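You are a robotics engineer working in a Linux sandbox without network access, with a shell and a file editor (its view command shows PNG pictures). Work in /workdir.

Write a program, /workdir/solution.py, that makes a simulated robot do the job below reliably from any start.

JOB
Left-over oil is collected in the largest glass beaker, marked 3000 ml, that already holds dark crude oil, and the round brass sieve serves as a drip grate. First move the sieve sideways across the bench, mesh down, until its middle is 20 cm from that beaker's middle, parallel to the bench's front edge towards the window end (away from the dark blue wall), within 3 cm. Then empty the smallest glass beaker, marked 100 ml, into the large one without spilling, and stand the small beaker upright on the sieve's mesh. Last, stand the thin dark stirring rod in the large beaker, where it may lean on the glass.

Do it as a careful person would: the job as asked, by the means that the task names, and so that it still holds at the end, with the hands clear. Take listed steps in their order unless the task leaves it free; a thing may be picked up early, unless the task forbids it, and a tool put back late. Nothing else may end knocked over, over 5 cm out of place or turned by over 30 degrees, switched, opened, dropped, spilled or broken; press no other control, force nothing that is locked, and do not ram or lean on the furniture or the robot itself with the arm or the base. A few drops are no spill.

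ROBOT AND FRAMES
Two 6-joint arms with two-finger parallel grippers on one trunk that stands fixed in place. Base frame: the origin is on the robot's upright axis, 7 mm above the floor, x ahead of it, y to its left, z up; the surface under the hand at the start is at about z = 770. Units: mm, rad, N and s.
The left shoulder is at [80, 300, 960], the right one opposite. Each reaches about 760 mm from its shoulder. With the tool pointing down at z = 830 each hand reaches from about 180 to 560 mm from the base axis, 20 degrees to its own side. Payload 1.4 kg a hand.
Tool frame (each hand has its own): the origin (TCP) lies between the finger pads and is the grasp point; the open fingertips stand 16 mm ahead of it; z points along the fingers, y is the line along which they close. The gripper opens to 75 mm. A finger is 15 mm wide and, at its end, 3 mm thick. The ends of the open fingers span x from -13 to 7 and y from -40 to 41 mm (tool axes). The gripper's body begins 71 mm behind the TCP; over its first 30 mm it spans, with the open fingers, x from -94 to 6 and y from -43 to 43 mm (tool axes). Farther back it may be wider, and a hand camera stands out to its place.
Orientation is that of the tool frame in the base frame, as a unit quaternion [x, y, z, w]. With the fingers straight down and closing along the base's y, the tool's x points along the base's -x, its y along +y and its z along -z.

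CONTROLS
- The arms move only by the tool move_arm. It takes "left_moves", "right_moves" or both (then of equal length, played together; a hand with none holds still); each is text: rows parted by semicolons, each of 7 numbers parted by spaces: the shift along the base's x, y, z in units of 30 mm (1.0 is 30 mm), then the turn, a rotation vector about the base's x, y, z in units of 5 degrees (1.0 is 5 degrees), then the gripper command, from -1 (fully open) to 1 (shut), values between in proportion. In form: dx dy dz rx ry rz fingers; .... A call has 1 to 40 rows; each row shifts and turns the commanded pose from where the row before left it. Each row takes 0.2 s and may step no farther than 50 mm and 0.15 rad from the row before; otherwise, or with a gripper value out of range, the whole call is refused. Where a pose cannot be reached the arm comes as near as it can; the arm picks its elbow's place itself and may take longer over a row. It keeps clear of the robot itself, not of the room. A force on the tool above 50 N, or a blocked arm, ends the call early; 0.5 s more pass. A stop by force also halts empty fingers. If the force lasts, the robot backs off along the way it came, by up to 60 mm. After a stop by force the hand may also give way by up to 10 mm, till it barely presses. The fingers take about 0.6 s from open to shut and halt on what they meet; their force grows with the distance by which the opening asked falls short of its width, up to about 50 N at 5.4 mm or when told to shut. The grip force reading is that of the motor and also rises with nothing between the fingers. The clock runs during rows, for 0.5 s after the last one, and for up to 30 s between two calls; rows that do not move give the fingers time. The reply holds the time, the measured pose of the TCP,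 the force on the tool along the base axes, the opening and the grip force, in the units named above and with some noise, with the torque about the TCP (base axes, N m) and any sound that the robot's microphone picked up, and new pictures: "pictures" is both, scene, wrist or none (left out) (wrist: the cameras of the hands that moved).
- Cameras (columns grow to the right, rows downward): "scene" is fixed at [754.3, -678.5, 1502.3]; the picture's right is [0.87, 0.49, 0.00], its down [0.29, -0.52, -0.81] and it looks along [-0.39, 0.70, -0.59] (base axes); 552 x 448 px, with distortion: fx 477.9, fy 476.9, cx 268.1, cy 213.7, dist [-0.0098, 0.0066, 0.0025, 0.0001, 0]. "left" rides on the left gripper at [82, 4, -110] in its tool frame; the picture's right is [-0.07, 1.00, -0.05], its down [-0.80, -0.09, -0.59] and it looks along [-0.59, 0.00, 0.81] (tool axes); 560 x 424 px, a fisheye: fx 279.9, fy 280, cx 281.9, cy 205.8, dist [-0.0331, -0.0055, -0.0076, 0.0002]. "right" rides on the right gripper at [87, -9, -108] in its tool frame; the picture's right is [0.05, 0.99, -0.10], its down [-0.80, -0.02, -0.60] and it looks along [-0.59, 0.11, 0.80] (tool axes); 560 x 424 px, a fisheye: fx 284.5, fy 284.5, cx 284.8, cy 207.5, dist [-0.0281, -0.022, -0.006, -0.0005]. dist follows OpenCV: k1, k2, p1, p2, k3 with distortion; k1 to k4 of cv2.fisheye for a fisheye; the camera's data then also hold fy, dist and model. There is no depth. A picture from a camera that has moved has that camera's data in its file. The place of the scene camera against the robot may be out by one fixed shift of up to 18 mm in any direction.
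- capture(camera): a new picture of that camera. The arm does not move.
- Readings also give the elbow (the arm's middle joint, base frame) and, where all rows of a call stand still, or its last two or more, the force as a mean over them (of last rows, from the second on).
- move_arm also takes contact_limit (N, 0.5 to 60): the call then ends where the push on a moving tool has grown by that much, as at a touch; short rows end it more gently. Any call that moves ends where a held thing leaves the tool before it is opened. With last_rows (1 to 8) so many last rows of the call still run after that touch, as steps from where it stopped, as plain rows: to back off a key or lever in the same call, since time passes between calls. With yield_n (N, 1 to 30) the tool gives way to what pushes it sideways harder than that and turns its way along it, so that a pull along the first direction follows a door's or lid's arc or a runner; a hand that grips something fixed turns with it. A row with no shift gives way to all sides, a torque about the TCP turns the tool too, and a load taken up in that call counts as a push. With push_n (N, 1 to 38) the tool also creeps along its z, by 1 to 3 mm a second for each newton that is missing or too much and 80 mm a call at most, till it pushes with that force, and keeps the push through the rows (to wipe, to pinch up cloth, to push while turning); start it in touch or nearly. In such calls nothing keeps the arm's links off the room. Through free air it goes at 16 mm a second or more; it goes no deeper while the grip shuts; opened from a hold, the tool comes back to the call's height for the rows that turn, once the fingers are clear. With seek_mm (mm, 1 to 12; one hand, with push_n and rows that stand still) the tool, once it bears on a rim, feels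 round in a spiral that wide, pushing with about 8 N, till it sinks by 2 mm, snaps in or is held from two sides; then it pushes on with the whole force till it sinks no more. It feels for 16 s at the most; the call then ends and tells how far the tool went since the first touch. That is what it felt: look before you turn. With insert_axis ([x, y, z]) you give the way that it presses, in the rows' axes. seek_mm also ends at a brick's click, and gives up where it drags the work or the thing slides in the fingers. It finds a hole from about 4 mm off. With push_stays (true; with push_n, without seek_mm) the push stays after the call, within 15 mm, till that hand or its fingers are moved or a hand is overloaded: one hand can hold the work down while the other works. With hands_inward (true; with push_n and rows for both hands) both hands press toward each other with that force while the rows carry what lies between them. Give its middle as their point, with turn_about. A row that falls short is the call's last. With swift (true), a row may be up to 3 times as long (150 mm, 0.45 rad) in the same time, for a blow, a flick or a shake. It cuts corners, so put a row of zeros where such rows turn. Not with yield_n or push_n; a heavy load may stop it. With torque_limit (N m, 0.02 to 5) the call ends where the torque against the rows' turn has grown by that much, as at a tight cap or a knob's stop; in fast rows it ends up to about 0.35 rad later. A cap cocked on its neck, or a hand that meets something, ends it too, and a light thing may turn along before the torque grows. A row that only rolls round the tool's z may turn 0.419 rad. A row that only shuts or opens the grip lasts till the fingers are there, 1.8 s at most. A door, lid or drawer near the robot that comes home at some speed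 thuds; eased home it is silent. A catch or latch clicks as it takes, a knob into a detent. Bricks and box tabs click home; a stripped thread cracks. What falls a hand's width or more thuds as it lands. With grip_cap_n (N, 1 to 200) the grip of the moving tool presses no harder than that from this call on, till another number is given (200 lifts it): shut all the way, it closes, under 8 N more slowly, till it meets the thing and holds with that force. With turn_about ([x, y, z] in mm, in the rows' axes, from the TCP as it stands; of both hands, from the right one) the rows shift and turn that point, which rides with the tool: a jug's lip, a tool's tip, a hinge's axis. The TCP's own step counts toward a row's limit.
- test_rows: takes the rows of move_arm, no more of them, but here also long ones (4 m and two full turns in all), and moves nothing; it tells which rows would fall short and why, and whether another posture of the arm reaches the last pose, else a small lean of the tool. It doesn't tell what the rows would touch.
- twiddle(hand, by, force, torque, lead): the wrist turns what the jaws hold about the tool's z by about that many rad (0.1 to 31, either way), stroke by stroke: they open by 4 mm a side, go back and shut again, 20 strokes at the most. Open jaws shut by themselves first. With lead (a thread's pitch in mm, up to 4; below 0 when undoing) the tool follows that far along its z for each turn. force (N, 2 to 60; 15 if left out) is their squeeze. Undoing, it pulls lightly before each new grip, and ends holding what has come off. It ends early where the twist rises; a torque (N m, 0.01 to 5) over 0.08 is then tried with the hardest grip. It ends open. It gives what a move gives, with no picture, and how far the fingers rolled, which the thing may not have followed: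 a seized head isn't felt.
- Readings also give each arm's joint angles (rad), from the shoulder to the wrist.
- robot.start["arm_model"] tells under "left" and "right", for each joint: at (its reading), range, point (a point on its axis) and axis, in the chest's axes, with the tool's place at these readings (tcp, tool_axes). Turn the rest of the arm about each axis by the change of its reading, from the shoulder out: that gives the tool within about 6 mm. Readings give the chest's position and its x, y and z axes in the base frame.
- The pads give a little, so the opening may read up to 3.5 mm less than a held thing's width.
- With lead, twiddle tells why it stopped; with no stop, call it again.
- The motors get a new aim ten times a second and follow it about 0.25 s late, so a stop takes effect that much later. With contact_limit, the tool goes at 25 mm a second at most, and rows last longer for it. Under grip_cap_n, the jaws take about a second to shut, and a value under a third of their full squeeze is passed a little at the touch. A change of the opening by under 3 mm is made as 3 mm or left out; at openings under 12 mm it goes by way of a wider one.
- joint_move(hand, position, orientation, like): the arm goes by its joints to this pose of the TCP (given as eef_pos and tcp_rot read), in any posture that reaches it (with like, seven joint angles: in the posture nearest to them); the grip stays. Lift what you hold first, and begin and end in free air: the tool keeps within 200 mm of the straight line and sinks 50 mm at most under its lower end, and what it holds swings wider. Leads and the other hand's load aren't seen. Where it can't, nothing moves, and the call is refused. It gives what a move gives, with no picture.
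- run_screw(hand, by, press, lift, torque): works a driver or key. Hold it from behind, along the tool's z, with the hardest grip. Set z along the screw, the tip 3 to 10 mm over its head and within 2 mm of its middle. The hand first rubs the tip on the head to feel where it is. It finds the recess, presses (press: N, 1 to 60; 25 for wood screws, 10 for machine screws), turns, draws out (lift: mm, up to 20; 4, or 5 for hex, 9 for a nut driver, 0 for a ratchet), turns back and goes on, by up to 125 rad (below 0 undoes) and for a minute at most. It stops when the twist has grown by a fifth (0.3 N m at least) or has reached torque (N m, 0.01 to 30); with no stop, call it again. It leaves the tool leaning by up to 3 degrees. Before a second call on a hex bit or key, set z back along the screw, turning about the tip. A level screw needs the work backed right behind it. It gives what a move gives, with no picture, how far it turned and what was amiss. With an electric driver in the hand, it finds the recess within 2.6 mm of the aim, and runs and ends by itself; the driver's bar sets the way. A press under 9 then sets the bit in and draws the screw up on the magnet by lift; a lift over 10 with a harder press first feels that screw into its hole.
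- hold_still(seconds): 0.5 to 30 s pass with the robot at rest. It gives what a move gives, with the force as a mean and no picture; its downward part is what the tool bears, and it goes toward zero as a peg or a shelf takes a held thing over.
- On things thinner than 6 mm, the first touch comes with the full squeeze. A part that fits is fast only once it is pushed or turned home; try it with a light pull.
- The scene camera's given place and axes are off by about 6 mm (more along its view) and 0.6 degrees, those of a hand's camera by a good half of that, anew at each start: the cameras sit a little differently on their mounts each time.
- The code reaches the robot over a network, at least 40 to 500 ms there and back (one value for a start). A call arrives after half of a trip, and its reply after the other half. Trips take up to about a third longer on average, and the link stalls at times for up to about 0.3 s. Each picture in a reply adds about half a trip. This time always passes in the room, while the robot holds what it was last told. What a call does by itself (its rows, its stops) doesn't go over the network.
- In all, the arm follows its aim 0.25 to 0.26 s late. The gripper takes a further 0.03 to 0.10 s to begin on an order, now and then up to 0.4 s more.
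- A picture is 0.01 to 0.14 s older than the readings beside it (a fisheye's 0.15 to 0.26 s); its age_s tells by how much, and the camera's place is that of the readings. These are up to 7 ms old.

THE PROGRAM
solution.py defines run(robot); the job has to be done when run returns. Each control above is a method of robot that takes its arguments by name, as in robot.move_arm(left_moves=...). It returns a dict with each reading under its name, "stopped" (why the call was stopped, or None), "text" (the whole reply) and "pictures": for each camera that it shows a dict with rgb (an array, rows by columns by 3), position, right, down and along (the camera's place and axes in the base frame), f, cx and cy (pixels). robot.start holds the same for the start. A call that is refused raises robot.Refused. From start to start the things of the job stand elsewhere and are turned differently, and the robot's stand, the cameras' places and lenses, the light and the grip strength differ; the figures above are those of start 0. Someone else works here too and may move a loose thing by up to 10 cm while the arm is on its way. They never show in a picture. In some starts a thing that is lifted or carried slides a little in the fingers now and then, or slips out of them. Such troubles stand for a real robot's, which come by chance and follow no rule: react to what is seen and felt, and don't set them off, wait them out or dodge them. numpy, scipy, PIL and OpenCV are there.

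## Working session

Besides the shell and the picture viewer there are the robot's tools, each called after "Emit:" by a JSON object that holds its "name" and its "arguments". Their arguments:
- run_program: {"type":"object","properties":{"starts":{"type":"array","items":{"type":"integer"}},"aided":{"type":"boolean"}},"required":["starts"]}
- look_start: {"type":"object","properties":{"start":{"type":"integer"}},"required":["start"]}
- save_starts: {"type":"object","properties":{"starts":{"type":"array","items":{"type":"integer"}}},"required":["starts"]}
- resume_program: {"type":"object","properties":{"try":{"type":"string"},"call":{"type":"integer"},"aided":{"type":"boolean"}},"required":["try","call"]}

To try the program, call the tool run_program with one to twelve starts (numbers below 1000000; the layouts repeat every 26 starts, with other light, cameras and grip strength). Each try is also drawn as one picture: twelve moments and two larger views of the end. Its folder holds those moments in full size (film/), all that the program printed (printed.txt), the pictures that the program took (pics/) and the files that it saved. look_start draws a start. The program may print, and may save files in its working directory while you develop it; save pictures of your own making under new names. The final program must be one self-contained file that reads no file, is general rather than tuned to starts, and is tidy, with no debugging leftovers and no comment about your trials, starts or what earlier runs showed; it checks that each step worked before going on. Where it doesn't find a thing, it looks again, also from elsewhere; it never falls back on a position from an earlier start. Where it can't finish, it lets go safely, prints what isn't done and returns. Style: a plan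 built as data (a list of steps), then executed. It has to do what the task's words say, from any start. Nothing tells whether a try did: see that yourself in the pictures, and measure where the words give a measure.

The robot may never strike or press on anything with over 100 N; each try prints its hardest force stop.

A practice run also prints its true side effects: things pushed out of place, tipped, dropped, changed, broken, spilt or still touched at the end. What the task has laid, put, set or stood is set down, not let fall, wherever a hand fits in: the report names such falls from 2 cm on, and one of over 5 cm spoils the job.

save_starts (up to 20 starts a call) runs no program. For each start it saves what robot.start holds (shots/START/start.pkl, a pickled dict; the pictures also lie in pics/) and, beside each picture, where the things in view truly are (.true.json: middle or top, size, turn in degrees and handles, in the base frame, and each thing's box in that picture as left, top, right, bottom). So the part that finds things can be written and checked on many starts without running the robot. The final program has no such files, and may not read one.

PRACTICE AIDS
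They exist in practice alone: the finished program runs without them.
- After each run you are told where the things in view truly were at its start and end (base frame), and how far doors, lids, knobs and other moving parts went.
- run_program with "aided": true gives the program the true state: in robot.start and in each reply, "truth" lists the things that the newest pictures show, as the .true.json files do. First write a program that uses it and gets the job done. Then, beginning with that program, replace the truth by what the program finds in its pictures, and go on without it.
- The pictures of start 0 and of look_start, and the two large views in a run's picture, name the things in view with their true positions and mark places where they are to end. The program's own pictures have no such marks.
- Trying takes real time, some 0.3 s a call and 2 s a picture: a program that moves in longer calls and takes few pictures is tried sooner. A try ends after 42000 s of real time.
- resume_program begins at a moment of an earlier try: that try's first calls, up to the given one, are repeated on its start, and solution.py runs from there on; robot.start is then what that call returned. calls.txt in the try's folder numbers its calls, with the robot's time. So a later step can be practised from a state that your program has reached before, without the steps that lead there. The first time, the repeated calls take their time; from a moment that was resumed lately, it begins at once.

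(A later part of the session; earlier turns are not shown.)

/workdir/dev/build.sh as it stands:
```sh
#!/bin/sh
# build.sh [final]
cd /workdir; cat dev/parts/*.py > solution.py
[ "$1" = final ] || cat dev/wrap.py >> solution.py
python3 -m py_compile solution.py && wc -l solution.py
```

```bash
cd /workdir && cat dev/parts/60_planning.py dev/parts/70_body.py
```

```text
# ---------------------------------------------------------------------------- planning grasps

SIEVE_DISTANCE = 200.0
OPENINGS = {"sieve": 34.0, "small": FULL_OPEN, "rod": 28.0}
LIFTS = {"sieve": 16.0, "small": 30.0, "rod": 30.0}
ROD_RELEASE, PINCH_DEPTH = 20.0, 13.0
POUR_TILTS, POUR_SPARE = (0, 20, 40, 55, 68, 80, 92, 106), 12.0
LEAST_DEPTH = 9.0  # of the grasp below the small beaker's rim

# pose: the thing's axes; back: the shift to where the approach begins; grounded: tips on the bench.
Grasp = namedtuple("Grasp", "cost arm load pose back grounded")
Taking = namedtuple("Taking", "arm way grasp lift")
Placing = namedtuple("Placing", "arm way opening back")
Pouring = namedtuple("Pouring", "arm way")


def cylinder(radius, height):
    circle = radius * ring(int(radius))
    return np.vstack([circle + z * UP for z in np.linspace(0, height, int(height / 12) + 1)])


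def sieve_grasps(room, arm):
    """Pinches of the sieve's wall, to the left or right of its middle."""
    top, radius = room.things["sieve"]
    height, ahead = top[2] - room.bench, bearing(top - arm.hub)
    shape = cylinder(radius, height)
    for side, pitch, skew in itertools.product((1, -1), (60, 50, 42, 35, 30), range(-45, 46, 15)):
        hold = Pose(np.array([0, side * radius, height - 15]), attitude(0, pitch * DEG))
        pose = Pose(at_height(top, room.bench), about_z(ahead + skew * DEG))
        cost = abs(pitch - 55) + abs(skew - 15 * side) / 3 + (20 if arm.name == "right" else 0) - 5 * side
        yield Grasp(cost, arm, Load("sieve", hold, shape), pose, 55 * UP - 25 * pose.R[:, 0], False)


def beaker_grasps(room, arm):
    """Grasps around the small beaker from above and behind, near the fingertips, clear of its lip."""
    top, radius = room.things["small"]
    height, ahead = top[2] - room.bench, bearing(top - arm.hub)
    shape = cylinder(radius, height)
    styles = ((36, 29, 1), (35, 27, 5), (31, 23, 6), (28, 20, 7), (25, 16, 8), (45, 27, 5), (22, 14, 8))
    for (rank, (pitch, depth, short)), skew in itertools.product(enumerate(styles), range(-48, 49, 12)):
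        axes = attitude(0, pitch * DEG)
        hold = Pose((height - depth) * UP - short * axes[:, 2], axes)
        pose = Pose(at_height(top, room.bench), about_z(ahead + skew * DEG))
        yield Grasp(10 * rank + abs(skew), arm, Load("small", hold, shape), pose, 45 * UP - 60 * pose.R[:, 0], False)


def rod_grasps(room, arm):
    """Full grasps of an end that juts out over the edge; fingertip pinches of an end or the middle."""
    rod = room.things["rod"]
    shape = polyline([(0, 0, 0), (0, 0, rod.length)], 5)
    for foot, head in (rod[::-1], rod):
        along = unit(head - foot)
        styles = [(40 + abs(pitch - 15), 90, pitch, 11, PINCH_DEPTH) for pitch in (15, 8, 0)]
        styles += [(100 + abs(pitch), 90, pitch, rod.length / 2, PINCH_DEPTH) for pitch in (0, -10, -20)]
        if room.edge.offset - head @ room.edge.inward > 15:
            styles += [(abs(dive - 90) / 5 + abs(pitch - 22) + 2 * (14 - inset), dive, pitch, inset, 5)
                       for dive in range(30, 151, 15) for pitch in (22, 12) for inset in (14, 9)]
        for cost, dive, pitch, inset, depth in styles:
            inward = math.cos(dive * DEG) * np.cross(UP, along) - math.sin(dive * DEG) * UP
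            axes = attitude(0, pitch * DEG)
            hold = Pose((rod.length - inset) * UP - depth * axes[:, 2], axes)
            pose = Pose(foot, np.array([inward, np.cross(along, inward), along]).T)
            yield Grasp(cost, arm, Load("rod", hold, shape), pose, -50 * inward, depth == PINCH_DEPTH)


GRASPS = {"sieve": sieve_grasps, "small": beaker_grasps, "rod": rod_grasps}


def plan_taking(room, name, uses, hopeless=None):
    """The best grasp of a thing, by either hand, from which all of these uses can be planned."""
    hopeless = set() if hopeless is None else hopeless
    free = [arm for arm in room.arms.values() if not arm.load or arm.load.name == name]
    grasps = [grasp for arm in free for grasp in GRASPS[name](room, arm)]
    for grasp in sorted(grasps, key=lambda grasp: grasp.cost + apart(grasp.pose.p, grasp.arm.hub) / 20):
        arm, load, rise = grasp.arm, grasp.load, LIFTS[name] * UP
        kind = (arm, tuple(load.hold.p.round(1)))
        if kind in hopeless:
            continue
        tool = grasp.pose @ load.hold
        approach = room.trace(arm, [tool.shifted(grasp.back), tool], OPENINGS[name], None, grasp.grounded)
        lift = approach and room.trace(arm, [grasp.pose, grasp.pose.shifted(rise)], OPENINGS[name], load, True)
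        if lift and all(use(room, arm, load, grasp.pose.shifted(rise)) for use in uses):
            return Taking(arm, approach, grasp, lift)
        if lift and name != "sieve":
            hopeless.add(kind)
    return None


# ---------------------------------------------------------------------------- planning what follows

def placing(room, arm, load, poses, opening, back):
    """A way that takes the load through these poses and lets the opened hand back out, or None."""
    way = room.trace(arm, poses, opening, load, True)
    tool = poses[-1] @ load.hold
    leaving = way and room.changed(**{load.name: None}).trace(arm, [tool, tool.shifted(back)], opening, None, True)
    return leaving and Placing(arm, way, opening, back)


def plan_return(room, arm, grasp):
    """Setting the load down where it was taken."""
    name = arm.load.name
    poses = [grasp.pose.shifted(LIFTS[name] * UP), grasp.pose]
    return first(placing(room, arm, load, poses, OPENINGS[name], grasp.back) for load in (arm.load, grasp.load))


def sieve_goal(room):
    return at_height(room.things["large"].top, room.bench) + SIEVE_DISTANCE * np.cross(UP, room.edge.inward)


def plan_sieve_move(room, arm, load, start):
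    """Low over the bench on an arc around the large beaker."""
    centre, goal = at_height(room.things["large"].top, start.p[2]), sieve_goal(room)
    ahead = bearing(goal - arm.hub)

    def plan(short, twist):
        end = goal - short * level(ahead)
        sweep = math.remainder(bearing(end - centre) - bearing(start.p - centre), 2 * math.pi)
        shares = np.linspace(0, 1, 9)
        radii = apart(start.p, centre) * (1 - shares) + apart(end, centre) * shares
        places = centre + radii[:, None] * level(bearing(start.p - centre) + sweep * shares)
        headings = bearing(start.R[:, 0]) + (ahead - bearing(start.p - arm.hub) + twist * DEG) * shares
        poses = [Pose(place, about_z(heading)) for place, heading in zip(places, headings)]
        return placing(room, arm, load, poses + [Pose(end, poses[-1].R)], OPENINGS["sieve"],
                       55 * UP - 45 * level(headings[-1]))

    return first(itertools.starmap(plan, itertools.product((0, 5, 10), (0, -15, 15, -30, 30))))


def plan_pour(room, arm, load, start):
    """Tilting the small beaker about its lip, which stays low over the large one's mouth.

    The lip lies at a slant to the side of straight ahead. The slant is kept as small as the arm
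    allows, so that the oil runs out in front of the lower finger.
    """
    large, radius, height = room.things["large"], load.shape[0, 0], load.shape[-1, 2]
    ahead = bearing(large.top - arm.hub)
    if height - load.hold.p[2] < LEAST_DEPTH:
        return None

    def plan(most_slant, short, side, yaw):
        middle = large.top - 10 * level(ahead + side * math.pi / 2)

        def tilted(tilt, slant, rise):
            lip = level(side * slant * DEG)
            axes = turn(tilt * DEG * np.cross(UP, lip))
            axes = about_z(ahead + side * yaw * DEG - bearing(axes @ load.hold.R[:, 2])) @ axes
            spot = middle - short * max(1, 2 - tilt / 45) * level(ahead) + rise * UP
            pose = Pose(spot - axes @ (radius * lip + height * UP), axes)
            leeway = [pose.shifted(5 * level(ahead)), pose.shifted(-POUR_SPARE * UP)]
            return room.trace(arm, leeway, 2 * radius, load) and pose

        def lowest(tilt):
            limit = np.interp(tilt, (55, 92, 106), (most_slant, 57, 72))
            slants = np.arange(45, limit, 5) if tilt > 45 else (limit, 90)
            rises = range(20, 70 if tilt > 50 else 100, 6) if tilt else [height + 30]
            return first(tilted(tilt, slant, rise) for slant in slants for rise in rises)

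        poses = list(itertools.takewhile(bool, map(lowest, POUR_TILTS[::-1])))[::-1]
        way = len(poses) == len(POUR_TILTS) and room.trace(arm, poses, 2 * radius, load)
        return way and Pouring(arm, way)

    styles = [(57, 8), (57, 18), (57, 28)]
    if load.hold.p[0] < -3:
        styles += [(67, 28), (72, 36), (79, 40)]
    return first(plan(*style, side, yaw) for style in styles for yaw in (20, 0, 40, 60) for side in (1, -1))


def standing(room, arm, load, spot):
    """Standing the small beaker upright on a spot."""
    def plan(skew):
        pose = Pose(spot, about_z(bearing(spot - arm.hub) + skew * DEG))
        return placing(room, arm, load, [pose.shifted(65 * UP - 12 * pose.R[:, 0]), pose], FULL_OPEN,
                       55 * UP - 60 * pose.R[:, 0])

    return first(map(plan, (0, -12, 12, -24, 24, -36, 36)))


def plan_on_mesh(room, arm, load, start):
    middle = at_height(room.things["sieve"].top, room.bench + MESH_HEIGHT)
    return first(standing(room, arm, load, middle - short * level(bearing(middle - arm.hub))) for short in (0, 12, 24))


def plan_between_hands(room, arm, load, start):
    """Standing the small beaker on the bench where both hands reach it well."""
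    inward, offset = room.edge
    spots = [at_height((offset + depth) * inward + aside * np.cross(UP, inward), room.bench)
             for depth in (75, 105, 135) for aside in range(-500, 501, 25)]
    spots = [spot for spot in spots
             if all(thing.gaps(spot[None])[0] > 85 for name, thing in room.things.items() if name != "small")]
    spots.sort(key=lambda spot: max(abs(apart(spot, other.hub) - 450) for other in room.arms.values()))
    return first(standing(room, arm, load, spot) for spot in spots[:15])


def plan_rod_in_beaker(room, arm, load, start):
    """Lowering the rod onto the large beaker's floor so that it tips only a little to meet the glass."""
    (top, radius), length = room.things["large"], load.shape[-1, 2]
    floor, inner = at_height(top, room.bench + FLOOR_HEIGHT), radius - 2 * ROD_RADIUS
    if load.hold.p[2] < 0.8 * length:
        return None
    stances = []
    for beyond, aside, toward, lean in itertools.product(
            range(-24, 41, 8), (0, 14, -14, 28, -28), np.arange(0, 360, 30) * DEG, np.array([8, 13, 18, 23]) * DEG):
        foot = np.array([beyond, aside, 0]) - length * math.sin(lean) * level(toward)
        if norm(foot) < inner - 15:
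            passed = foot @ level(toward)
            resting = math.asin((math.sqrt(passed ** 2 + inner ** 2 - foot @ foot) - passed) / length)
            fall = length / 2 * (math.cos(lean) - math.cos(resting))
            stances += [(fall + 15 * abs(resting - 22 * DEG) + abs(skew) / 10, skew, foot, toward, lean)
                        for skew in (0, 20, -20)]

    def plan(skew, foot, toward, lean):
        facing = about_z(bearing(top - arm.hub) + skew * DEG)
        final = Pose(floor + facing @ foot, facing @ turn(lean * level(toward + math.pi / 2)))
        entries = (Pose(at_height((final.p + floor) / 2, top[2] + 30), facing @ about_y(-slant * DEG))
                   for slant in (10, 25))
        return first(placing(room, arm, load, [entry, final], ROD_RELEASE, 45 * UP - 25 * facing[:, 0])
                     for entry in entries)

    return first(plan(*stance[1:]) for stance in sorted(stances, key=lambda stance: stance[0]))


def plan_rod_laid_anew(room, arm, load, start):
    """Laying the rod down again where one of its ends can be taken for standing it in the beaker."""
    (inward, offset), length = room.edge, load.shape[-1, 2]
    aside, here = np.cross(UP, inward), start.carry([0, 0, length / 2])
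    if load.hold.p[2] > 0.8 * length:
        return None
    options, hopeless = [], set()
    for shift, twist in itertools.product(range(-60, 241, 30), range(-120, 121, 20)):
        axes = about_z(twist * DEG) @ start.R
        square = abs(axes[:, 2] @ inward)
        depths = [(60, 25 + square * length / 2)] + [(0, square * (length / 2 - 42))] * int(square > 0.7)
        for cost, depth in depths:
            middle = at_height((offset + depth) * inward + (here @ aside + shift) * aside, room.bench + ROD_RADIUS)
            options.append((cost + abs(shift) / 4 + abs(twist) / 2, Pose(middle - length / 2 * axes[:, 2], axes)))

    def plan(pose):
        later = room.changed(doubt=4.0, rod=Rod(*pose.carry(load.shape[[0, -1]])))
        laying = placing(room, arm, load, [pose.shifted(30 * UP), pose], OPENINGS["rod"], 50 * UP)
        return laying and plan_taking(later, "rod", [plan_rod_in_beaker], hopeless) and laying

    return first(plan(pose) for _, pose in sorted(options, key=lambda option: option[0]))


# ---------------------------------------------------------------------------- moving

BRISK, CAREFUL, SLOW = 26.0, 14.0, 7.0  # mm a row
TURN_LEVER = 230.0  # mm that a turn of 1 rad counts for
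MOST_ROWS = 40
GRIP_FORCE = 40.0


def paced(arm, way, pace, least_rows=0):
    """One posture a row along the way, in runs that fit a call and begin and end gently."""
    way = polyline(way, 0.05)
    tools = [arm.links(q).tool for q in way]
    strides = [max(norm(b.p - a.p), TURN_LEVER * norm(turn_of(b.R @ a.R.T))) for a, b in zip(tools, tools[1:])]
    strides = np.maximum(strides, TURN_LEVER * abs(np.diff(way, axis=0)).max(1))
    effort = np.r_[0, np.cumsum(strides / pace + 1e-9)]
    runs = int(effort[-1] / (MOST_ROWS - 4)) + 1
    count = max(least_rows, math.ceil(effort[-1] / runs) + 3)
    speeds = np.minimum(4, np.minimum(np.arange(count) + 1, count - np.arange(count)))
    shares = (np.arange(runs)[:, None] + np.cumsum(speeds) / speeds.sum()) / runs
    return np.stack([np.interp(shares * effort[-1], effort, joint) for joint in way.T], -1)


class Body:
    """The robot: it moves its arms along ways of postures, and takes pictures."""

    def __init__(self, robot):
        self.robot = robot
        self.arms = {name: Arm(name, robot.start) for name in HANDS}

    def _read(self, reply):
        for arm in self.arms.values():
            arm.read(reply)

    def wait(self, seconds):
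        self._read(self.robot.hold_still(seconds=seconds))

    def pictures(self, *cameras):
        self.wait(0.5)
        return [View(name, self.robot.capture(camera=name)["pictures"][name], self.arms) for name in cameras]

    def play(self, postures):
        """One call, in which each of the given arms goes through its postures."""
        before = {arm: (arm.aim, arm.goal, arm.lead.copy()) for arm in postures}
        moves = {arm.name + "_moves": ";".join(arm.row_to(q) for q in run) for arm, run in postures.items()}
        try:
            reply = self.robot.move_arm(grip_cap_n=GRIP_FORCE, **moves)
        except self.robot.Refused as refusal:
            for arm in postures:
                arm.aim, arm.goal, arm.lead = before[arm]
            raise Trouble("a move was refused: %s" % refusal) from None
        self._read(reply)
        for arm in postures:
            if reply["stopped"] or arm.name + " hand out of reach" in reply["text"]:
                arm.aim = arm.reading
                arm.relax()
        if reply["stopped"]:
            raise Trouble("a move was stopped: %s" % reply["stopped"])
        for arm in self.arms.values():
            if arm.load and not arm.grips(arm.load):
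                raise Trouble("the %s hand has lost its hold" % arm.name)

    def follow(self, arm, way, pace):
        for run in paced(arm, [arm.goal, *way], pace):
            self.play({arm: run})
            if arm.load:
                arm.droop += np.clip(0.6 * (arm.goal - arm.q), -DEG, DEG)

    def together(self, goals):
        """Move the arms at once, each straight to its posture."""
        ways = {arm: [arm.goal, goal] for arm, goal in goals.items()}
        rows = max(paced(arm, way, BRISK).shape[1] for arm, way in ways.items())
        for runs in zip(*(paced(arm, way, BRISK, rows) for arm, way in ways.items())):
            self.play(dict(zip(ways, runs)))

    def settle(self, arm, within=2.0):
        """Lead the command by what the soft joints still lack."""
        for _ in range(3):
            if norm(arm.links(arm.goal).tool.p - arm.reading.p) < within:
                return
            arm.lead += np.clip(0.7 * (arm.goal - arm.q), -DEG, DEG)
            self.play({arm: [arm.goal]})

    def touch_down(self, arm):
        """Sink in small steps till the hand no longer follows, then stop pressing."""
        heights, steps = [arm.reading.p[2]], 3 if arm.load else 4
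        while len(heights) <= steps or heights[-1 - steps] - heights[-1] > 2.8:
            lower = arm.joints_for(arm.true_links(arm.goal).tool.shifted(-3 * UP))
            if lower is None or len(heights) > 15:
                raise Trouble("the %s hand feels nothing under it" % arm.name)
            self.play({arm: [lower]})
            heights.append(arm.reading.p[2])
        arm.relax()
        self.play({arm: [arm.goal]})

    def set_fingers(self, arm, opening):
        arm.aimed_opening = opening
        self.play({arm: [arm.goal] * 3})
```

```bash
cd /workdir && dev/build.sh && cat dev/wrap.py dev/hooks.py
```

```text
1732 solution.py

# ================= development wrapper (not in the final program)
import time as _t, pickle as _p, traceback as _tb
np.set_printoptions(suppress=True,linewidth=190,precision=1)
_L=open('trace.txt','w'); _S={'job':None,'truth':{},'t':0,'n':0,'looks':[]}
def _note(*a): _L.write(f"{_S['n']}/{_S['t']:.0f} "+' '.join(' '.join(map(str,a)).split())+'\n'); _L.flush()
def _things(r):
    T={}
    for t in r.get('truth') or []:
        if t['name']=='test sieve': T['sieve']=t
        if t['name']=='tarry glass rod': T['rod']=t
        if t['name']=='glass beaker' and t['size'][0]<60: T['small']=t
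        if t['name']=='glass beaker' and t['size'][0]>145 and t['centre'][1]<330: T['large']=t
    return T
def _inhand(a,r):
    t=a.load and _things(r).get(a.load.name)
    if not t: return ''
    b=copy.copy(a); b.read(r); return f"T {b.tool.inverse().carry(t['centre']).round()} {t['tilt']}"
class _R:
    def __init__(s,r): s.r=r; s.start=r.start; s.Refused=r.Refused; _S['truth'].update(_things(r.start))
    def __getattr__(s,n):
        def f(**k):
            t0=_t.time(); r=getattr(s.r,n)(**k); _S[n]=_S.get(n,0)+_t.time()-t0; _S['n']+=1; _S['t']=r.get('time_s',_S['t'])
            _S['truth'].update(_things(r))
            if n=='move_arm':
                hs=[h for h in HANDS if h+'_moves' in k]
                if len(hs)==1:
                    h=hs[0]; a=_S['job'].arms[h]
                    _note('  .',h[0],k[h+'_moves'].count(';')+1,np.array(r[h+'_eef_pos']),'e',r[h+'_eef_pos']-a.links(a.goal).tool.p,'w',r[h+'_grip_width'],'F',np.round(r[h+'_contact_force']).astype(int),_inhand(a,r))
                if r['stopped'] or 'reach' in r['text']: _note('STOP',r['stopped'],[x for x in r if 'reach' in x])
            for x in r:
                if 'sound' in x or 'heard' in x: _note('SOUND',x,r[x])
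            return r
        return f
def _hook(o,n,after=None,before=None):
    g=isinstance(o,dict); old=o[n] if g else getattr(o,n)
    def new(*a,**k):
        if before: before(*a,**k)
        r=old(*a,**k)
        if after: after(r,*a,**k)
        return r
    o.__setitem__(n,new) if g else setattr(o,n,new)
exec(open('/workdir/dev/hooks.py').read())
_run=run
def run(robot):
    t=_t.time()
    try: _run(_R(robot))
    except Exception: _note(_tb.format_exc()); print(_tb.format_exc()[-300:])
    _note('END real',round(_t.time()-t),'cpu',round(_t.process_time()),{k:round(_S.get(k,0)) for k in ('move_arm','capture','hold_still')})
    for L in _S['looks']: L['views']=[dict(name=v.name,rgb=v.rgb.astype(np.uint8),focal=v.focal,middle=v.middle,dist=v.dist,fisheye=v.fisheye,pose=tuple(v.pose),given=tuple(v.given),play=v.play) for v in L['views']]
    _p.dump(_S['looks'],open('looks.pkl','wb'))
_hook(Job,'__init__',before=lambda j,r:_S.__setitem__('job',j))
def _found(r,name):
    t=_S['truth'].get(name); _S.setdefault('f',[]).append(f"{name[:2]} {r[1]:.2f} {(r[0].middle-t['centre'])[:2].round() if t else r[0].middle.round()}".replace('.]',']').replace('. ',' '))
_hook(globals(),'find_round',lambda r,name,*a:_found(r,name))
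_hook(globals(),'find_rod',lambda r,*a:_found(r,'rod'))
_hook(globals(),'find_standing_rod',lambda r,*a:_note('STANDING',r and (r.middle.round(),round(math.acos(r.along[2])/DEG))))
_hook(globals(),'holds_oil',lambda r,*a:_note('OIL',r))
_hook(globals(),'find_hold',lambda r,v,a:r is not a.load.hold and _note('HOLD',a.load.name,r.p-a.load.hold.p,turn_of(r.R@a.load.hold.R.T)/DEG))
def _looked(r,j,views,wanted,reach):
    s=' '.join(_S.pop('f',[]))
    for arm in j.arms.values():
        t=arm.load and _S['truth'].get(arm.load.name)
        if t:
            P=arm.tool@arm.load.hold.inverse(); s+=f" INHAND {arm.load.name} {(t['centre']-P.carry([0,0,arm.load.shape[-1,2]/2])).round()} tilt {t['tilt']} vs {math.acos(P.R[2,2])/DEG:.0f}"
    _note('LOOK' if reach==NEARBY else 'LOOKFAR',wanted,r,s)
_hook(Job,'update',_looked)
_hook(Room,'__init__',lambda r,m,*a:_note('ROOM',' '.join(_S.pop('f',[])),'edge',round(bearing(m.edge.inward)/DEG,1),'over',round(m.edge.offset-m.things['rod'].near@m.edge.inward),'L',round(m.things['rod'].length)))
_hook(Calibration,'survey',lambda r,c,v:_note('calib',r,round(c.bench,1),_S['truth'].get('sieve',{}).get('foot_top_z')))
_hook(Calibration,'add',lambda r,c,v:v.arm and _note('  play',v.name,v.play[:3],(v.play[3:]/DEG).round(2).tolist(),sum(len(t.first_rays) for t in c.ties if t.first is v)))
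_hook(Job,'take',lambda a,j,n,*w:_note('TOOK',n,a.name,'pitch',round(math.asin(-a.load.hold.R[2,2])/DEG),'hold',a.load.hold.p,'w',a.opening))
_hook(Body,'touch_down',lambda r,b,a,*x:_note('touch',(a.tool@a.load.hold.inverse() if a.load else a.tool).p-_S['job'].room.bench*UP))
_hook(Job,'recover',before=lambda j:_note('RECOVER'))
def _pics(r,b,*c):
    j=_S['job']
    if j.room is None: return
    _S['looks'].append(dict(n=_S['n'],truth=dict(_S['truth']),bench=j.room.bench,edge=tuple(j.room.edge),things={k:tuple(v) for k,v in j.room.things.items()},
        arms={h:dict(q=a.q,opening=a.opening,lead=a.lead.copy(),aim=tuple(a.aim),goal=a.goal,droop=a.droop.copy(),aimed_opening=a.aimed_opening,errors=a.errors.copy(),home=a.home,camera=a.camera,hub=a.hub,load=a.load and (a.load.name,tuple(a.load.hold),a.load.shape)) for h,a in b.arms.items()},views=list(r)))
_hook(Body,'pictures',_pics)
```

Emit:
{"name": "run_program", "arguments": {"starts": [59,67,76,77,78,54,64,43,56,60,55,75], "aided": true}}

```text
start 59: the program ran to its end; ended at 431 s after 189 calls; force stops 0; side effects: none; picture: runs/014_start59/film.png
truly, at the start (base frame, mm): test sieve middle [533.0, 88.0, 808.0], turned -83.0 degrees; long bench filter stretch top [581.0, 301.0, 786.0], turned -83.0 degrees; glass beaker middle [677.0, -141.0, 822.0], turned 112.0 degrees; glass beaker middle [705.0, 15.0, 887.0], turned -23.0 degrees; tarry glass rod middle [531.0, -100.0, 790.0], turned -83.0 degrees; foam tray middle [711.0, -356.0, 613.0], turned -77.0 degrees; big oil bottle middle [756.0, -481.0, 975.0], turned -81.0 degrees
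truly, at the end (base frame, mm): test sieve middle [672.0, 215.0, 808.0], turned -65.0 degrees; long bench filter stretch top [581.0, 301.0, 786.0], turned -83.0 degrees; glass beaker middle [674.0, 216.0, 826.0], turned 159.0 degrees; glass beaker middle [704.0, 16.0, 887.0], turned -23.0 degrees; tarry glass rod middle [704.0, 16.0, 860.0], turned 15.0 degrees
Trouble while trying to stand the rod in the large beaker: no hand can get hold of the rod.
Trouble while trying to stand the rod in the large beaker: no hand can get hold of the rod.
Trouble while trying to stand the rod in the large beaker: no hand can get hold of the rod.
Not done: stand the rod in the large beaker.

start 67: the program ran to its end; ended at 449 s after 220 calls; force stops 0; side effects: none; picture: runs/014_start67/film.png
truly, at the start (base frame, mm): test sieve middle [552.0, -5.0, 804.0], turned -94.0 degrees; long bench filter stretch top [639.0, 195.0, 782.0], turned -94.0 degrees; glass beaker middle [624.0, -255.0, 817.0], turned -40.0 degrees; glass beaker middle [708.0, -108.0, 882.0], turned -34.0 degrees; tarry glass rod middle [517.0, -189.0, 785.0], turned -94.0 degrees; foam tray middle [648.0, -474.0, 586.0], turned -88.0 degrees; big oil bottle middle [656.0, -607.0, 970.0], turned -99.0 degrees
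truly, at the end (base frame, mm): test sieve middle [720.0, 88.0, 804.0], turned -79.0 degrees; long bench filter stretch top [639.0, 195.0, 782.0], turned -94.0 degrees; glass beaker middle [721.0, 85.0, 821.0], turned 2.0 degrees; glass beaker middle [708.0, -108.0, 882.0], turned -34.0 degrees; tarry glass rod middle [708.0, -108.0, 856.0], turned 66.0 degrees
The job is done.

start 76: the program ran to its end; ended at 71 s after 39 calls; force stops 0; side effects: none; picture: runs/014_start76/film.png
truly, at the start (base frame, mm): test sieve middle [571.0, -31.0, 808.0], turned -95.0 degrees; long bench filter stretch top [660.0, 166.0, 786.0], turned -95.0 degrees; glass beaker middle [667.0, -289.0, 821.0], turned -174.0 degrees; glass beaker middle [724.0, -136.0, 886.0], turned -35.0 degrees; tarry glass rod middle [532.0, -213.0, 789.0], turned -95.0 degrees; specimen jar middle [583.0, 512.0, 849.0], turned -136.0 degrees; foam tray middle [650.0, -492.0, 595.0], turned -89.0 degrees
truly, at the end (base frame, mm): test sieve middle [571.0, -31.0, 808.0], turned -95.0 degrees; long bench filter stretch top [660.0, 166.0, 786.0], turned -95.0 degrees; glass beaker middle [667.0, -289.0, 821.0], turned -174.0 degrees; glass beaker middle [724.0, -136.0, 886.0], turned -35.0 degrees; tarry glass rod middle [532.0, -213.0, 789.0], turned -95.0 degrees; specimen jar middle [583.0, 512.0, 849.0], turned -136.0 degrees
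Trouble while trying to move the sieve to 20 cm beside the large beaker: no hand can get hold of the sieve.
Trouble while trying to move the sieve to 20 cm beside the large beaker: no hand can get hold of the sieve.
Trouble while trying to move the sieve to 20 cm beside the large beaker: no hand can get hold of the sieve.
Trouble while trying to move the sieve to 20 cm beside the large beaker: no hand can get hold of the sieve.
Not done: move the sieve to 20 cm beside the large beaker; empty the small beaker into the large one; stand the small beaker on the sieve's mesh; stand the rod in the large beaker.

start 77: the program ran to its end; ended at 425 s after 205 calls; force stops 0; side effects: none; picture: runs/014_start77/film.png
truly, at the start (base frame, mm): test sieve middle [551.0, -7.0, 806.0], turned -94.0 degrees; long bench filter stretch top [639.0, 191.0, 784.0], turned -94.0 degrees; glass beaker middle [615.0, -256.0, 819.0], turned 108.0 degrees; glass beaker middle [704.0, -111.0, 884.0], turned -34.0 degrees; tarry glass rod middle [514.0, -190.0, 787.0], turned -94.0 degrees; chemical jar middle [640.0, -461.0, 845.0], turned 94.0 degrees; foam tray middle [638.0, -474.0, 607.0], turned -88.0 degrees; big oil bottle middle [649.0, -621.0, 971.0], turned -97.0 degrees
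truly, at the end (base frame, mm): test sieve middle [722.0, 88.0, 806.0], turned -64.0 degrees; long bench filter stretch top [639.0, 191.0, 784.0], turned -94.0 degrees; glass beaker middle [720.0, 90.0, 823.0], turned 160.0 degrees; glass beaker middle [704.0, -111.0, 884.0], turned -34.0 degrees; tarry glass rod middle [728.0, -75.0, 883.0], turned 113.0 degrees
truly, parts that move: corner filter stand ring screw turns from 0 (shut) to 360 (open) degrees: 0 at the start, 0 to 0 on the way, 0 at the end
The job is done.

start 78: the program ran to its end; ended at 347 s after 173 calls; force stops 0; side effects: none; picture: runs/014_start78/film.png
truly, at the start (base frame, mm): test sieve middle [387.0, -76.0, 791.0], turned -96.0 degrees; long bench filter stretch top [481.0, 119.0, 770.0], turned -96.0 degrees; glass beaker middle [451.0, -320.0, 804.0], turned -180.0 degrees; glass beaker middle [537.0, -184.0, 869.0], turned -36.0 degrees; tarry glass rod middle [344.0, -257.0, 773.0], turned -96.0 degrees; chemical jar middle [386.0, -443.0, 830.0], turned 113.0 degrees; sample bottle middle [618.0, 463.0, 820.0], turned -167.0 degrees; glass beaker middle [814.0, 383.0, 877.0], turned -76.0 degrees; separating funnel stopcock middle [783.0, 386.0, 1046.0], turned to 0.0 degrees (shut 0.0, open 90.0); glass beaker middle [802.0, 170.0, 855.0], turned -126.0 degrees
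truly, at the end (base frame, mm): test sieve middle [560.0, 14.0, 791.0], turned -76.0 degrees; long bench filter stretch top [481.0, 119.0, 770.0], turned -96.0 degrees; glass beaker middle [562.0, 13.0, 808.0], turned -145.0 degrees; glass beaker middle [537.0, -184.0, 869.0], turned -36.0 degrees; tarry glass rod middle [537.0, -184.0, 843.0], turned -81.0 degrees; chemical jar middle [386.0, -443.0, 830.0], turned 113.0 degrees
truly, parts that move: separating funnel stopcock turns from 0 (shut) to 90 (open) degrees: 0 at the start, 0 to 0 on the way, 0 at the end; corner filter stand ring screw turns from 0 (shut) to 360 (open) degrees: 0 at the start, 0 to 0 on the way, 0 at the end
The job is done.

start 54: the program ran to its end; ended at 364 s after 187 calls; force stops 0; side effects: none; picture: runs/014_start54/film.png
truly, at the start (base frame, mm): test sieve middle [393.0, -71.0, 847.0], turned -95.0 degrees; long bench filter stretch top [490.0, 142.0, 824.0], turned -97.0 degrees; glass beaker middle [464.0, -330.0, 861.0], turned 112.0 degrees; glass beaker middle [544.0, -177.0, 929.0], turned -37.0 degrees; tarry glass rod middle [339.0, -250.0, 827.0], turned -97.0 degrees; wash bottle middle [374.0, -504.0, 930.0], turned 124.0 degrees; sample bottle middle [667.0, -321.0, 878.0], turned 154.0 degrees; big oil bottle middle [482.0, -688.0, 1020.0], turned -93.0 degrees; glass beaker middle [827.0, 191.0, 914.0], turned -127.0 degrees
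truly, at the end (base frame, mm): test sieve middle [572.0, 21.0, 847.0], turned -67.0 degrees; long bench filter stretch top [490.0, 142.0, 824.0], turned -97.0 degrees; glass beaker middle [574.0, 18.0, 865.0], turned 141.0 degrees; glass beaker middle [544.0, -177.0, 929.0], turned -37.0 degrees; tarry glass rod middle [549.0, -164.0, 904.0], turned 100.0 degrees; wash bottle middle [374.0, -504.0, 930.0], turned 124.0 degrees; big oil bottle middle [482.0, -688.0, 1020.0], turned -93.0 degrees; hose stand first clamp screw middle [239.0, 749.0, 878.0], turned to -0.0 degrees (shut 0.0, open 360.0)
truly, parts that move: hose stand first clamp screw turns from 0 (shut) to 360 (open) degrees: -0 at the start, -0 to -0 on the way, -0 at the end; corner filter stand ring screw turns from 0 (shut) to 360 (open) degrees: 0 at the start, 0 to 0 on the way, 0 at the end
The job is done.

start 64: the program ran to its end; ended at 550 s after 321 calls; force stops 0; side effects: none; picture: runs/014_start64/film.png
truly, at the start (base frame, mm): test sieve middle [385.0, -73.0, 795.0], turned -95.0 degrees; long bench filter stretch top [476.0, 124.0, 773.0], turned -95.0 degrees; glass beaker middle [452.0, -324.0, 808.0], turned 154.0 degrees; glass beaker middle [539.0, -178.0, 873.0], turned -35.0 degrees; tarry glass rod middle [345.0, -255.0, 776.0], turned -95.0 degrees; sample bottle middle [568.0, 473.0, 824.0], turned 116.0 degrees; sample bottle middle [691.0, -362.0, 824.0], turned -56.0 degrees; glass beaker middle [797.0, 181.0, 859.0], turned -125.0 degrees; glass beaker middle [805.0, 394.0, 881.0], turned -75.0 degrees; big oil bottle middle [481.0, -690.0, 960.0], turned -92.0 degrees; separating funnel stopcock middle [773.0, 397.0, 1050.0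], turned to 0.0 degrees (shut 0.0, open 90.0); hose stand first clamp screw middle [219.0, 696.0, 824.0], turned to -0.0 degrees (shut 0.0, open 360.0); middle filter stand middle [814.0, 179.0, 1096.0], turned -95.0 degrees
truly, at the end (base frame, mm): test sieve middle [561.0, 20.0, 795.0], turned -75.0 degrees; long bench filter stretch top [476.0, 124.0, 773.0], turned -95.0 degrees; glass beaker middle [562.0, 19.0, 812.0], turned 180.0 degrees; glass beaker middle [539.0, -178.0, 873.0], turned -35.0 degrees; tarry glass rod middle [539.0, -178.0, 847.0], turned 97.0 degrees; hose stand first clamp screw middle [219.0, 696.0, 824.0], turned to -0.0 degrees (shut 0.0, open 360.0)
truly, parts that move: separating funnel stopcock turns from 0 (shut) to 90 (open) degrees: 0 at the start, 0 to 0 on the way, 0 at the end; hose stand first clamp screw turns from 0 (shut) to 360 (open) degrees: -0 at the start, -0 to -0 on the way, -0 at the end; corner filter stand ring screw turns from 0 (shut) to 360 (open) degrees: 0 at the start, 0 to 0 on the way, 0 at the end
Trouble while trying to stand the rod in the large beaker: the rod cannot be brought to where it belongs.
Trouble while trying to stand the rod in the large beaker: a move was stopped: stopped in row 10 (right hand): the held thing left the tool; the commanded pose is now the measured one.
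The job is done.

start 43: the program ran to its end; ended at 323 s after 152 calls; force stops 0; side effects: none; picture: runs/014_start43/film.png
truly, at the start (base frame, mm): test sieve middle [379.0, 1.0, 818.0], turned -89.0 degrees; long bench filter stretch top [462.0, 199.0, 796.0], turned -93.0 degrees; glass beaker middle [454.0, -263.0, 832.0], turned -65.0 degrees; glass beaker middle [536.0, -110.0, 898.0], turned -33.0 degrees; tarry glass rod middle [340.0, -195.0, 799.0], turned -93.0 degrees; big oil bottle middle [495.0, -636.0, 988.0], turned -99.0 degrees; glass beaker middle [789.0, 269.0, 884.0], turned -123.0 degrees; middle filter stand middle [807.0, 268.0, 1127.0], turned -93.0 degrees; glass beaker middle [790.0, 489.0, 907.0], turned -73.0 degrees
truly, at the end (base frame, mm): test sieve middle [547.0, 88.0, 818.0], turned -70.0 degrees; long bench filter stretch top [462.0, 199.0, 796.0], turned -93.0 degrees; glass beaker middle [551.0, 89.0, 836.0], turned -33.0 degrees; glass beaker middle [536.0, -110.0, 898.0], turned -33.0 degrees; tarry glass rod middle [536.0, -109.0, 871.0], turned 39.0 degrees; big oil bottle middle [495.0, -636.0, 988.0], turned -99.0 degrees
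truly, parts that move: separating funnel stopcock turns from 0 (shut) to 90 (open) degrees: 0 at the start, 0 to 0 on the way, 0 at the end; corner filter stand ring screw turns from 0 (shut) to 360 (open) degrees: 0 at the start, 0 to 0 on the way, 0 at the end
The job is done.

start 56: the program ran to its end; ended at 310 s after 137 calls; force stops 0; side effects: none; picture: runs/014_start56/film.png
truly, at the start (base frame, mm): test sieve middle [426.0, -79.0, 848.0], turned -91.0 degrees; long bench filter stretch top [509.0, 147.0, 825.0], turned -92.0 degrees; glass beaker middle [513.0, -326.0, 862.0], turned -71.0 degrees; glass beaker middle [593.0, -168.0, 930.0], turned -32.0 degrees; tarry glass rod middle [394.0, -260.0, 828.0], turned -92.0 degrees; reagent bottle middle [483.0, 529.0, 920.0], turned -99.0 degrees
truly, at the end (base frame, mm): test sieve middle [616.0, 28.0, 848.0], turned -39.0 degrees; long bench filter stretch top [509.0, 147.0, 825.0], turned -92.0 degrees; glass beaker middle [618.0, 29.0, 866.0], turned -37.0 degrees; glass beaker middle [593.0, -168.0, 930.0], turned -32.0 degrees; tarry glass rod middle [590.0, -181.0, 905.0], turned 47.0 degrees; reagent bottle middle [483.0, 529.0, 920.0], turned -99.0 degrees; hose stand first clamp screw middle [202.0, 733.0, 879.0], turned to -0.0 degrees (shut 0.0, open 360.0)
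truly, parts that move: separating funnel stopcock turns from 0 (shut) to 90 (open) degrees: 0 at the start, 0 to 0 on the way, 0 at the end; hose stand first clamp screw turns from 0 (shut) to 360 (open) degrees: -0 at the start, -0 to -0 on the way, -0 at the end; corner filter stand ring screw turns from 0 (shut) to 360 (open) degrees: 0 at the start, 0 to 0 on the way, 0 at the end
The job is done.

start 60: the program ran to its end; ended at 334 s after 172 calls; force stops 0; side effects: none; picture: runs/014_start60/film.png
truly, at the start (base frame, mm): test sieve middle [456.0, -31.0, 802.0], turned -87.0 degrees; long bench filter stretch top [517.0, 177.0, 780.0], turned -87.0 degrees; glass beaker middle [588.0, -263.0, 815.0], turned 106.0 degrees; glass beaker middle [622.0, -114.0, 880.0], turned -27.0 degrees; tarry glass rod middle [443.0, -217.0, 784.0], turned -87.0 degrees; glass beaker middle [826.0, 279.0, 866.0], turned -117.0 degrees; big oil bottle middle [642.0, -623.0, 967.0], turned -83.0 degrees; glass beaker middle [803.0, 492.0, 888.0], turned -67.0 degrees
truly, at the end (base frame, mm): test sieve middle [615.0, 84.0, 802.0], turned -68.0 degrees; long bench filter stretch top [517.0, 177.0, 780.0], turned -87.0 degrees; glass beaker middle [620.0, 86.0, 819.0], turned 143.0 degrees; glass beaker middle [622.0, -114.0, 880.0], turned -27.0 degrees; tarry glass rod middle [622.0, -114.0, 854.0], turned 61.0 degrees
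truly, parts that move: separating funnel stopcock turns from 0 (shut) to 90 (open) degrees: 0 at the start, 0 to 0 on the way, 0 at the end; corner filter stand ring screw turns from 0 (shut) to 360 (open) degrees: 0 at the start, 0 to 0 on the way, 0 at the end
The job is done.

start 55: the program ran to its end; ended at 334 s after 169 calls; force stops 0; side effects: none; picture: runs/014_start55/film.png
truly, at the start (base frame, mm): test sieve middle [433.0, -21.0, 812.0], turned -85.0 degrees; long bench filter stretch top [489.0, 190.0, 790.0], turned -85.0 degrees; glass beaker middle [565.0, -262.0, 825.0], turned 47.0 degrees; glass beaker middle [603.0, -100.0, 891.0], turned -25.0 degrees; tarry glass rod middle [426.0, -209.0, 793.0], turned -85.0 degrees; chemical jar middle [720.0, -357.0, 851.0], turned 33.0 degrees; glass beaker middle [798.0, 303.0, 877.0], turned -115.0 degrees; glass beaker middle [768.0, 517.0, 899.0], turned -65.0 degrees; middle filter stand middle [815.0, 304.0, 1115.0], turned -85.0 degrees; big oil bottle middle [643.0, -615.0, 979.0], turned -88.0 degrees; separating funnel stopcock middle [736.0, 514.0, 1069.0], turned to 0.0 degrees (shut 0.0, open 90.0)
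truly, at the end (base frame, mm): test sieve middle [587.0, 101.0, 812.0], turned -64.0 degrees; long bench filter stretch top [489.0, 190.0, 790.0], turned -85.0 degrees; glass beaker middle [595.0, 101.0, 829.0], turned 79.0 degrees; glass beaker middle [603.0, -100.0, 891.0], turned -25.0 degrees; tarry glass rod middle [406.0, -233.0, 793.0], turned -103.0 degrees
truly, parts that move: separating funnel stopcock turns from 0 (shut) to 90 (open) degrees: 0 at the start, 0 to 0 on the way, 0 at the end; corner filter stand ring screw turns from 0 (shut) to 360 (open) degrees: 0 at the start, 0 to 0 on the way, 0 at the end
Trouble while trying to stand the rod in the large beaker: no hand can get hold of the rod.
Trouble while trying to stand the rod in the large beaker: no hand can get hold of the rod.
Trouble while trying to stand the rod in the large beaker: no hand can get hold of the rod.
Trouble while trying to stand the rod in the large beaker: no hand can get hold of the rod.
Not done: stand the rod in the large beaker.

start 75: the program ran to its end; ended at 322 s after 150 calls; force stops 0; side effects: none; picture: runs/014_start75/film.png
truly, at the start (base frame, mm): test sieve middle [388.0, -44.0, 797.0], turned -89.0 degrees; long bench filter stretch top [459.0, 161.0, 775.0], turned -89.0 degrees; glass beaker middle [507.0, -289.0, 810.0], turned -165.0 degrees; glass beaker middle [550.0, -134.0, 875.0], turned -29.0 degrees; tarry glass rod middle [366.0, -229.0, 778.0], turned -89.0 degrees; sample bottle middle [389.0, 512.0, 826.0], turned 180.0 degrees; glass beaker middle [772.0, 250.0, 861.0], turned -119.0 degrees; glass beaker middle [759.0, 464.0, 883.0], turned -69.0 degrees; separating funnel stopcock middle [727.0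, 463.0, 1052.0], turned to 0.0 degrees (shut 0.0, open 90.0); middle filter stand middle [790.0, 250.0, 1098.0], turned -89.0 degrees; big oil bottle middle [558.0, -643.0, 962.0], turned -95.0 degrees
truly, at the end (base frame, mm): test sieve middle [554.0, 63.0, 797.0], turned -67.0 degrees; long bench filter stretch top [459.0, 161.0, 775.0], turned -89.0 degrees; glass beaker middle [554.0, 60.0, 814.0], turned -133.0 degrees; glass beaker middle [550.0, -134.0, 875.0], turned -29.0 degrees; tarry glass rod middle [550.0, -134.0, 848.0], turned -83.0 degrees; sample bottle middle [389.0, 512.0, 826.0], turned 180.0 degrees
truly, parts that move: separating funnel stopcock turns from 0 (shut) to 90 (open) degrees: 0 at the start, 0 to 0 on the way, 0 at the end; corner filter stand ring screw turns from 0 (shut) to 360 (open) degrees: 0 at the start, 0 to 0 on the way, 0 at the end; middle filter stand ring screw turns from 0 (shut) to 360 (open) degrees: 0 at the start, 0 to 0 on the way, 0 at the end
The job is done.
```

```bash
cd /workdir; for s in 59 55; do echo == $s; grep -v -e '  *\. [lr] ' -e ' play ' runs/014_start$s/trace.txt | cut -c1-230 | tail -22; done; echo == 76; grep -v -e '  *\. [lr] ' -e ' play ' runs/014_start76/trace.txt | cut -c1-230 | head -5
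```

```text
== 59
132/307 LOOK small False si 0.55 [-0 -1] la 0.63 [-1 1] sm 0.79 [-1 0] ro 0.69 [ 0 -0]
137/320 LOOK rod False si 0.48 [ 0 -1] la 0.58 [-1 0] sm 0.72 [-1 -0] ro 0.70 [0 0]
141/333 TOOK rod left pitch 22 hold [ -4.6 0. 192.9] w 5.8
147/348 HOLD rod [6. 0. 0.] [0. 1. 0.]
147/348 LOOK large True si 0.47 [ 1 -0] la 0.59 [-1 0] sm 0.73 [-1 -0] INHAND rod [ 1. -4. 2.] tilt 22 vs 26
152/354 LOOK large False si 0.47 [ 0 -0] la 0.58 [-1 0] sm 0.72 [-1 -0] INHAND rod [ 2. -4. 1.] tilt 21 vs 25
159/372 touch [722.7 7. 2.6]
166/385 STANDING None
166/385 LOOK rod False si 0.55 [-0 -1] la 0.63 [-0 -0] sm 0.82 [-1 -0] ro 0.19 [231 97]
169/394 STANDING None
169/394 LOOKFAR rod False si 0.59 [-0 -1] la 0.51 [0 0] sm 0.76 [-1 0] ro 0.20 [-230 -441]
172/401 STANDING None
172/401 LOOKFAR rod False si 0.54 [ 0 -1] la 0.34 [1 2] sm 0.74 [-2 -1] ro 0.27 [389 162]
175/408 STANDING None
175/408 LOOKFAR rod True si 0.61 [ 0 -1] la 0.61 [-0 -1] sm 0.75 [-2 -1] ro 0.36 [283 104]
177/418 RECOVER
181/419 LOOK None False si 0.55 [-0 -1] la 0.65 [-0 -0] sm 0.82 [-1 -0] ro 0.17 [325 106]
181/419 RECOVER
185/424 LOOK None False si 0.55 [-0 -1] la 0.64 [-0 -0] sm 0.82 [-1 -0] ro 0.16 [283 104]
185/424 RECOVER
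189/429 LOOK None False si 0.55 [-0 -1] la 0.64 [-0 -0] sm 0.82 [-1 -1] ro 0.20 [233 98]
189/429 END real 1451 cpu 80 {'move_arm': 1167, 'capture': 107, 'hold_still': 74}
== 55
79/184 OIL False
84/192 LOOK sieve False si 0.46 [ 2 -2] la 0.53 [-1 1] ro 0.41 [0 1] INHAND small [ 4. -2. -1.] tilt 1 vs 0
93/204 touch [592.7 102.7 5.6]
100/217 LOOK small False si 0.62 [ 1 -1] la 0.71 [-1 0] sm 0.81 [0 0] ro 0.55 [-2 0]
105/228 LOOK rod True si 0.53 [ 1 -2] la 0.65 [-1 -0] sm 0.75 [-0 -0] ro 0.53 [-1 -1]
111/245 LOOK rod False si 0.58 [ 2 -2] la 0.81 [-1 -0] sm 0.75 [1 0] ro 0.51 [ 1 -1]
121/260 touch [ 458.7 -258.8 15. ]
123/264 TOOK rod right pitch 0 hold [-13. 0. 99.5] w 5.8
128/271 LOOK None False si 0.62 [ 1 -1] la 0.80 [-1 -0] sm 0.80 [ 1 -1] INHAND rod [-1. -1. -0.] tilt 90 vs 90
136/281 touch [ 309.8 -210. 1.7]
143/291 LOOK rod False si 0.63 [ 2 -2] la 0.71 [-0 -0] sm 0.82 [ 1 -0] ro 0.67 [-1 0]
148/303 LOOK rod False si 0.65 [ 1 -2] la 0.79 [-1 -0] sm 0.81 [ 1 -0] ro 0.20 [-1 1]
151/309 LOOKFAR rod True si 0.60 [ 0 -2] la 0.73 [0 0] sm 0.76 [ 1 -1] ro 0.33 [423 342]
153/321 RECOVER
157/322 LOOK None False si 0.62 [ 2 -2] la 0.71 [-0 -0] sm 0.83 [ 1 -0] ro 0.21 [640 203]
157/322 RECOVER
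161/326 LOOK None False si 0.63 [ 2 -2] la 0.70 [-0 -0] sm 0.82 [ 1 -0] ro 0.21 [640 203]
161/326 RECOVER
165/330 LOOK None False si 0.62 [ 2 -2] la 0.70 [-0 -0] sm 0.82 [ 1 -0] ro 0.19 [639 204]
165/330 RECOVER
169/334 LOOK None False si 0.62 [ 1 -2] la 0.71 [-0 -0] sm 0.82 [ 1 -0] ro 0.21 [639 204]
169/334 END real 1234 cpu 77 {'move_arm': 1017, 'capture': 70, 'hold_still': 70}
== 76
23/27 calib True 787.9 [786.0, 830.0]
23/27 ROOM si 0.75 [-0 -2] la 0.70 [-1 -1] sm 0.84 [-0 -1] ro 0.74 [ 1 -2] edge -4.5 over 24 L 197
23/27 RECOVER
27/58 LOOK None False si 0.70 [-0 -2] la 0.61 [-1 -1] sm 0.70 [-0 -1] ro 0.70 [ 2 -1]
27/58 RECOVER
```

```bash
cd /workdir && grep -v -e '  *\. [lr] ' -e ' play ' runs/014_start64/trace.txt | cut -c1-230 | tail -48
```

```text
102/220 LOOK rod False si 0.56 [-0 -1] la 0.79 [0 1] sm 0.81 [-0 1] ro 0.45 [ 2 -1]
112/232 touch [ 345.2 -256.1 16.1]
114/237 TOOK rod right pitch -10 hold [-12.8 0. 95.7] w 5.7
119/241 HOLD rod [6. 0. 0.] [ 0. -43. 0.]
119/241 LOOK None True si 0.54 [-1 -0] la 0.79 [0 1] sm 0.81 [-0 0] INHAND rod [ 3. -3. -9.] tilt 90 vs 134
124/248 LOOK None False si 0.53 [-0 -1] la 0.77 [0 1] sm 0.80 [-0 1] INHAND rod [ 4. -2. -8.] tilt 91 vs 133
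129/255 touch [ 253.4 -157.1 77.2]
136/265 LOOK rod False si 0.51 [-0 -1] la 0.80 [0 1] sm 0.84 [-0 1] ro 0.66 [ 1 -0]
141/274 LOOK rod False si 0.55 [-0 -1] la 0.78 [0 1] sm 0.82 [-0 1] ro 0.56 [ 4 -1]
150/286 touch [ 329.1 -166.8 16.4]
152/290 TOOK rod right pitch -10 hold [-12.8 0. 95.7] w 5.7
157/295 HOLD rod [6. 0. 0.] [ 0. -43. 0.]
157/295 LOOK None True si 0.51 [-0 -1] la 0.78 [0 1] sm 0.84 [-0 0] INHAND rod [ 1. -1. -8.] tilt 90 vs 133
162/302 LOOK None False si 0.54 [-0 -1] la 0.78 [0 1] sm 0.79 [-0 1] INHAND rod [ 1. -0. -8.] tilt 90 vs 133
167/310 touch [ 254.3 -163.5 76.8]
174/320 LOOK rod False si 0.50 [-0 -1] la 0.79 [0 1] sm 0.84 [-0 1] ro 0.64 [ 1 -0]
179/329 LOOK rod False si 0.55 [-0 -1] la 0.78 [0 1] sm 0.82 [0 1] ro 0.52 [ 3 -0]
189/342 touch [ 328.8 -171.6 16.2]
191/347 TOOK rod right pitch -10 hold [-12.8 0. 95.7] w 5.7
196/352 HOLD rod [6. 0. 0.] [ 0. -43. 0.]
196/352 LOOK None True si 0.54 [-1 -0] la 0.79 [0 1] sm 0.83 [-0 1] INHAND rod [ 1. -1. -9.] tilt 90 vs 133
201/359 LOOK None False si 0.54 [-0 -1] la 0.78 [0 1] sm 0.78 [-0 1] INHAND rod [ 1. -2. -8.] tilt 90 vs 133
206/367 touch [ 253.1 -162. 77.3]
213/377 LOOK rod False si 0.50 [-0 -1] la 0.80 [0 1] sm 0.85 [-0 1] ro 0.64 [ 0 -1]
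213/377 RECOVER
217/380 LOOK None False si 0.50 [-0 -1] la 0.80 [0 1] sm 0.85 [-0 1] ro 0.65 [ 0 -1]
222/389 LOOK rod False si 0.54 [-0 -1] la 0.79 [0 1] sm 0.81 [-0 1] ro 0.54 [ 1 -1]
231/402 touch [ 324. -170.5 16.6]
233/406 TOOK rod right pitch -10 hold [-12.8 0. 95.7] w 5.7
238/412 HOLD rod [6. 0. 0.] [ 0. -42. 0.]
238/412 LOOK None True si 0.54 [-1 -0] la 0.79 [0 1] sm 0.83 [-0 1] INHAND rod [ 3. -3. -9.] tilt 90 vs 132
243/418 LOOK None False si 0.54 [-0 -0] la 0.79 [0 1] sm 0.77 [-0 1] INHAND rod [ 4. -3. -9.] tilt 91 vs 132
249/426 touch [ 256.1 -164.7 76. ]
256/436 LOOK rod False si 0.51 [-0 -1] la 0.80 [0 1] sm 0.84 [-0 1] ro 0.67 [0 0]
261/445 LOOK rod True si 0.55 [-0 -0] la 0.79 [0 1] sm 0.80 [-0 1] ro 0.57 [0 0]
266/455 LOOK rod False si 0.52 [-1 -1] la 0.80 [0 1] sm 0.83 [-0 1] ro 0.55 [-2 -0]
275/468 touch [ 293.6 -191.7 17.4]
277/473 STOP stopped in row 10 (right hand): the held thing left the tool; the commanded pose is now the measured one []
277/473 RECOVER
284/484 LOOK None False si 0.50 [-0 -1] la 0.80 [0 1] sm 0.85 [-1 1] ro 0.66 [ 1 -0]
289/493 LOOK rod False si 0.52 [-0 -1] la 0.80 [0 1] sm 0.83 [-0 1] ro 0.52 [-0 -1]
298/506 touch [ 293.3 -199.7 16.8]
300/510 TOOK rod right pitch 8 hold [-12.9 0. 186.8] w 5.7
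306/525 LOOK large False si 0.50 [-0 -1] la 0.79 [0 1] sm 0.83 [-0 1] INHAND rod [0. 3. 1.] tilt 10 vs 10
314/540 touch [ 538.2 -162.2 2.6]
321/550 STANDING (array([ 539., -174., 849.]), 45)
321/550 LOOK rod True si 0.51 [-0 -1] la 0.79 [0 1] sm 0.84 [-0 1]
321/550 END real 1618 cpu 110 {'move_arm': 1300, 'capture': 105, 'hold_still': 92}
```

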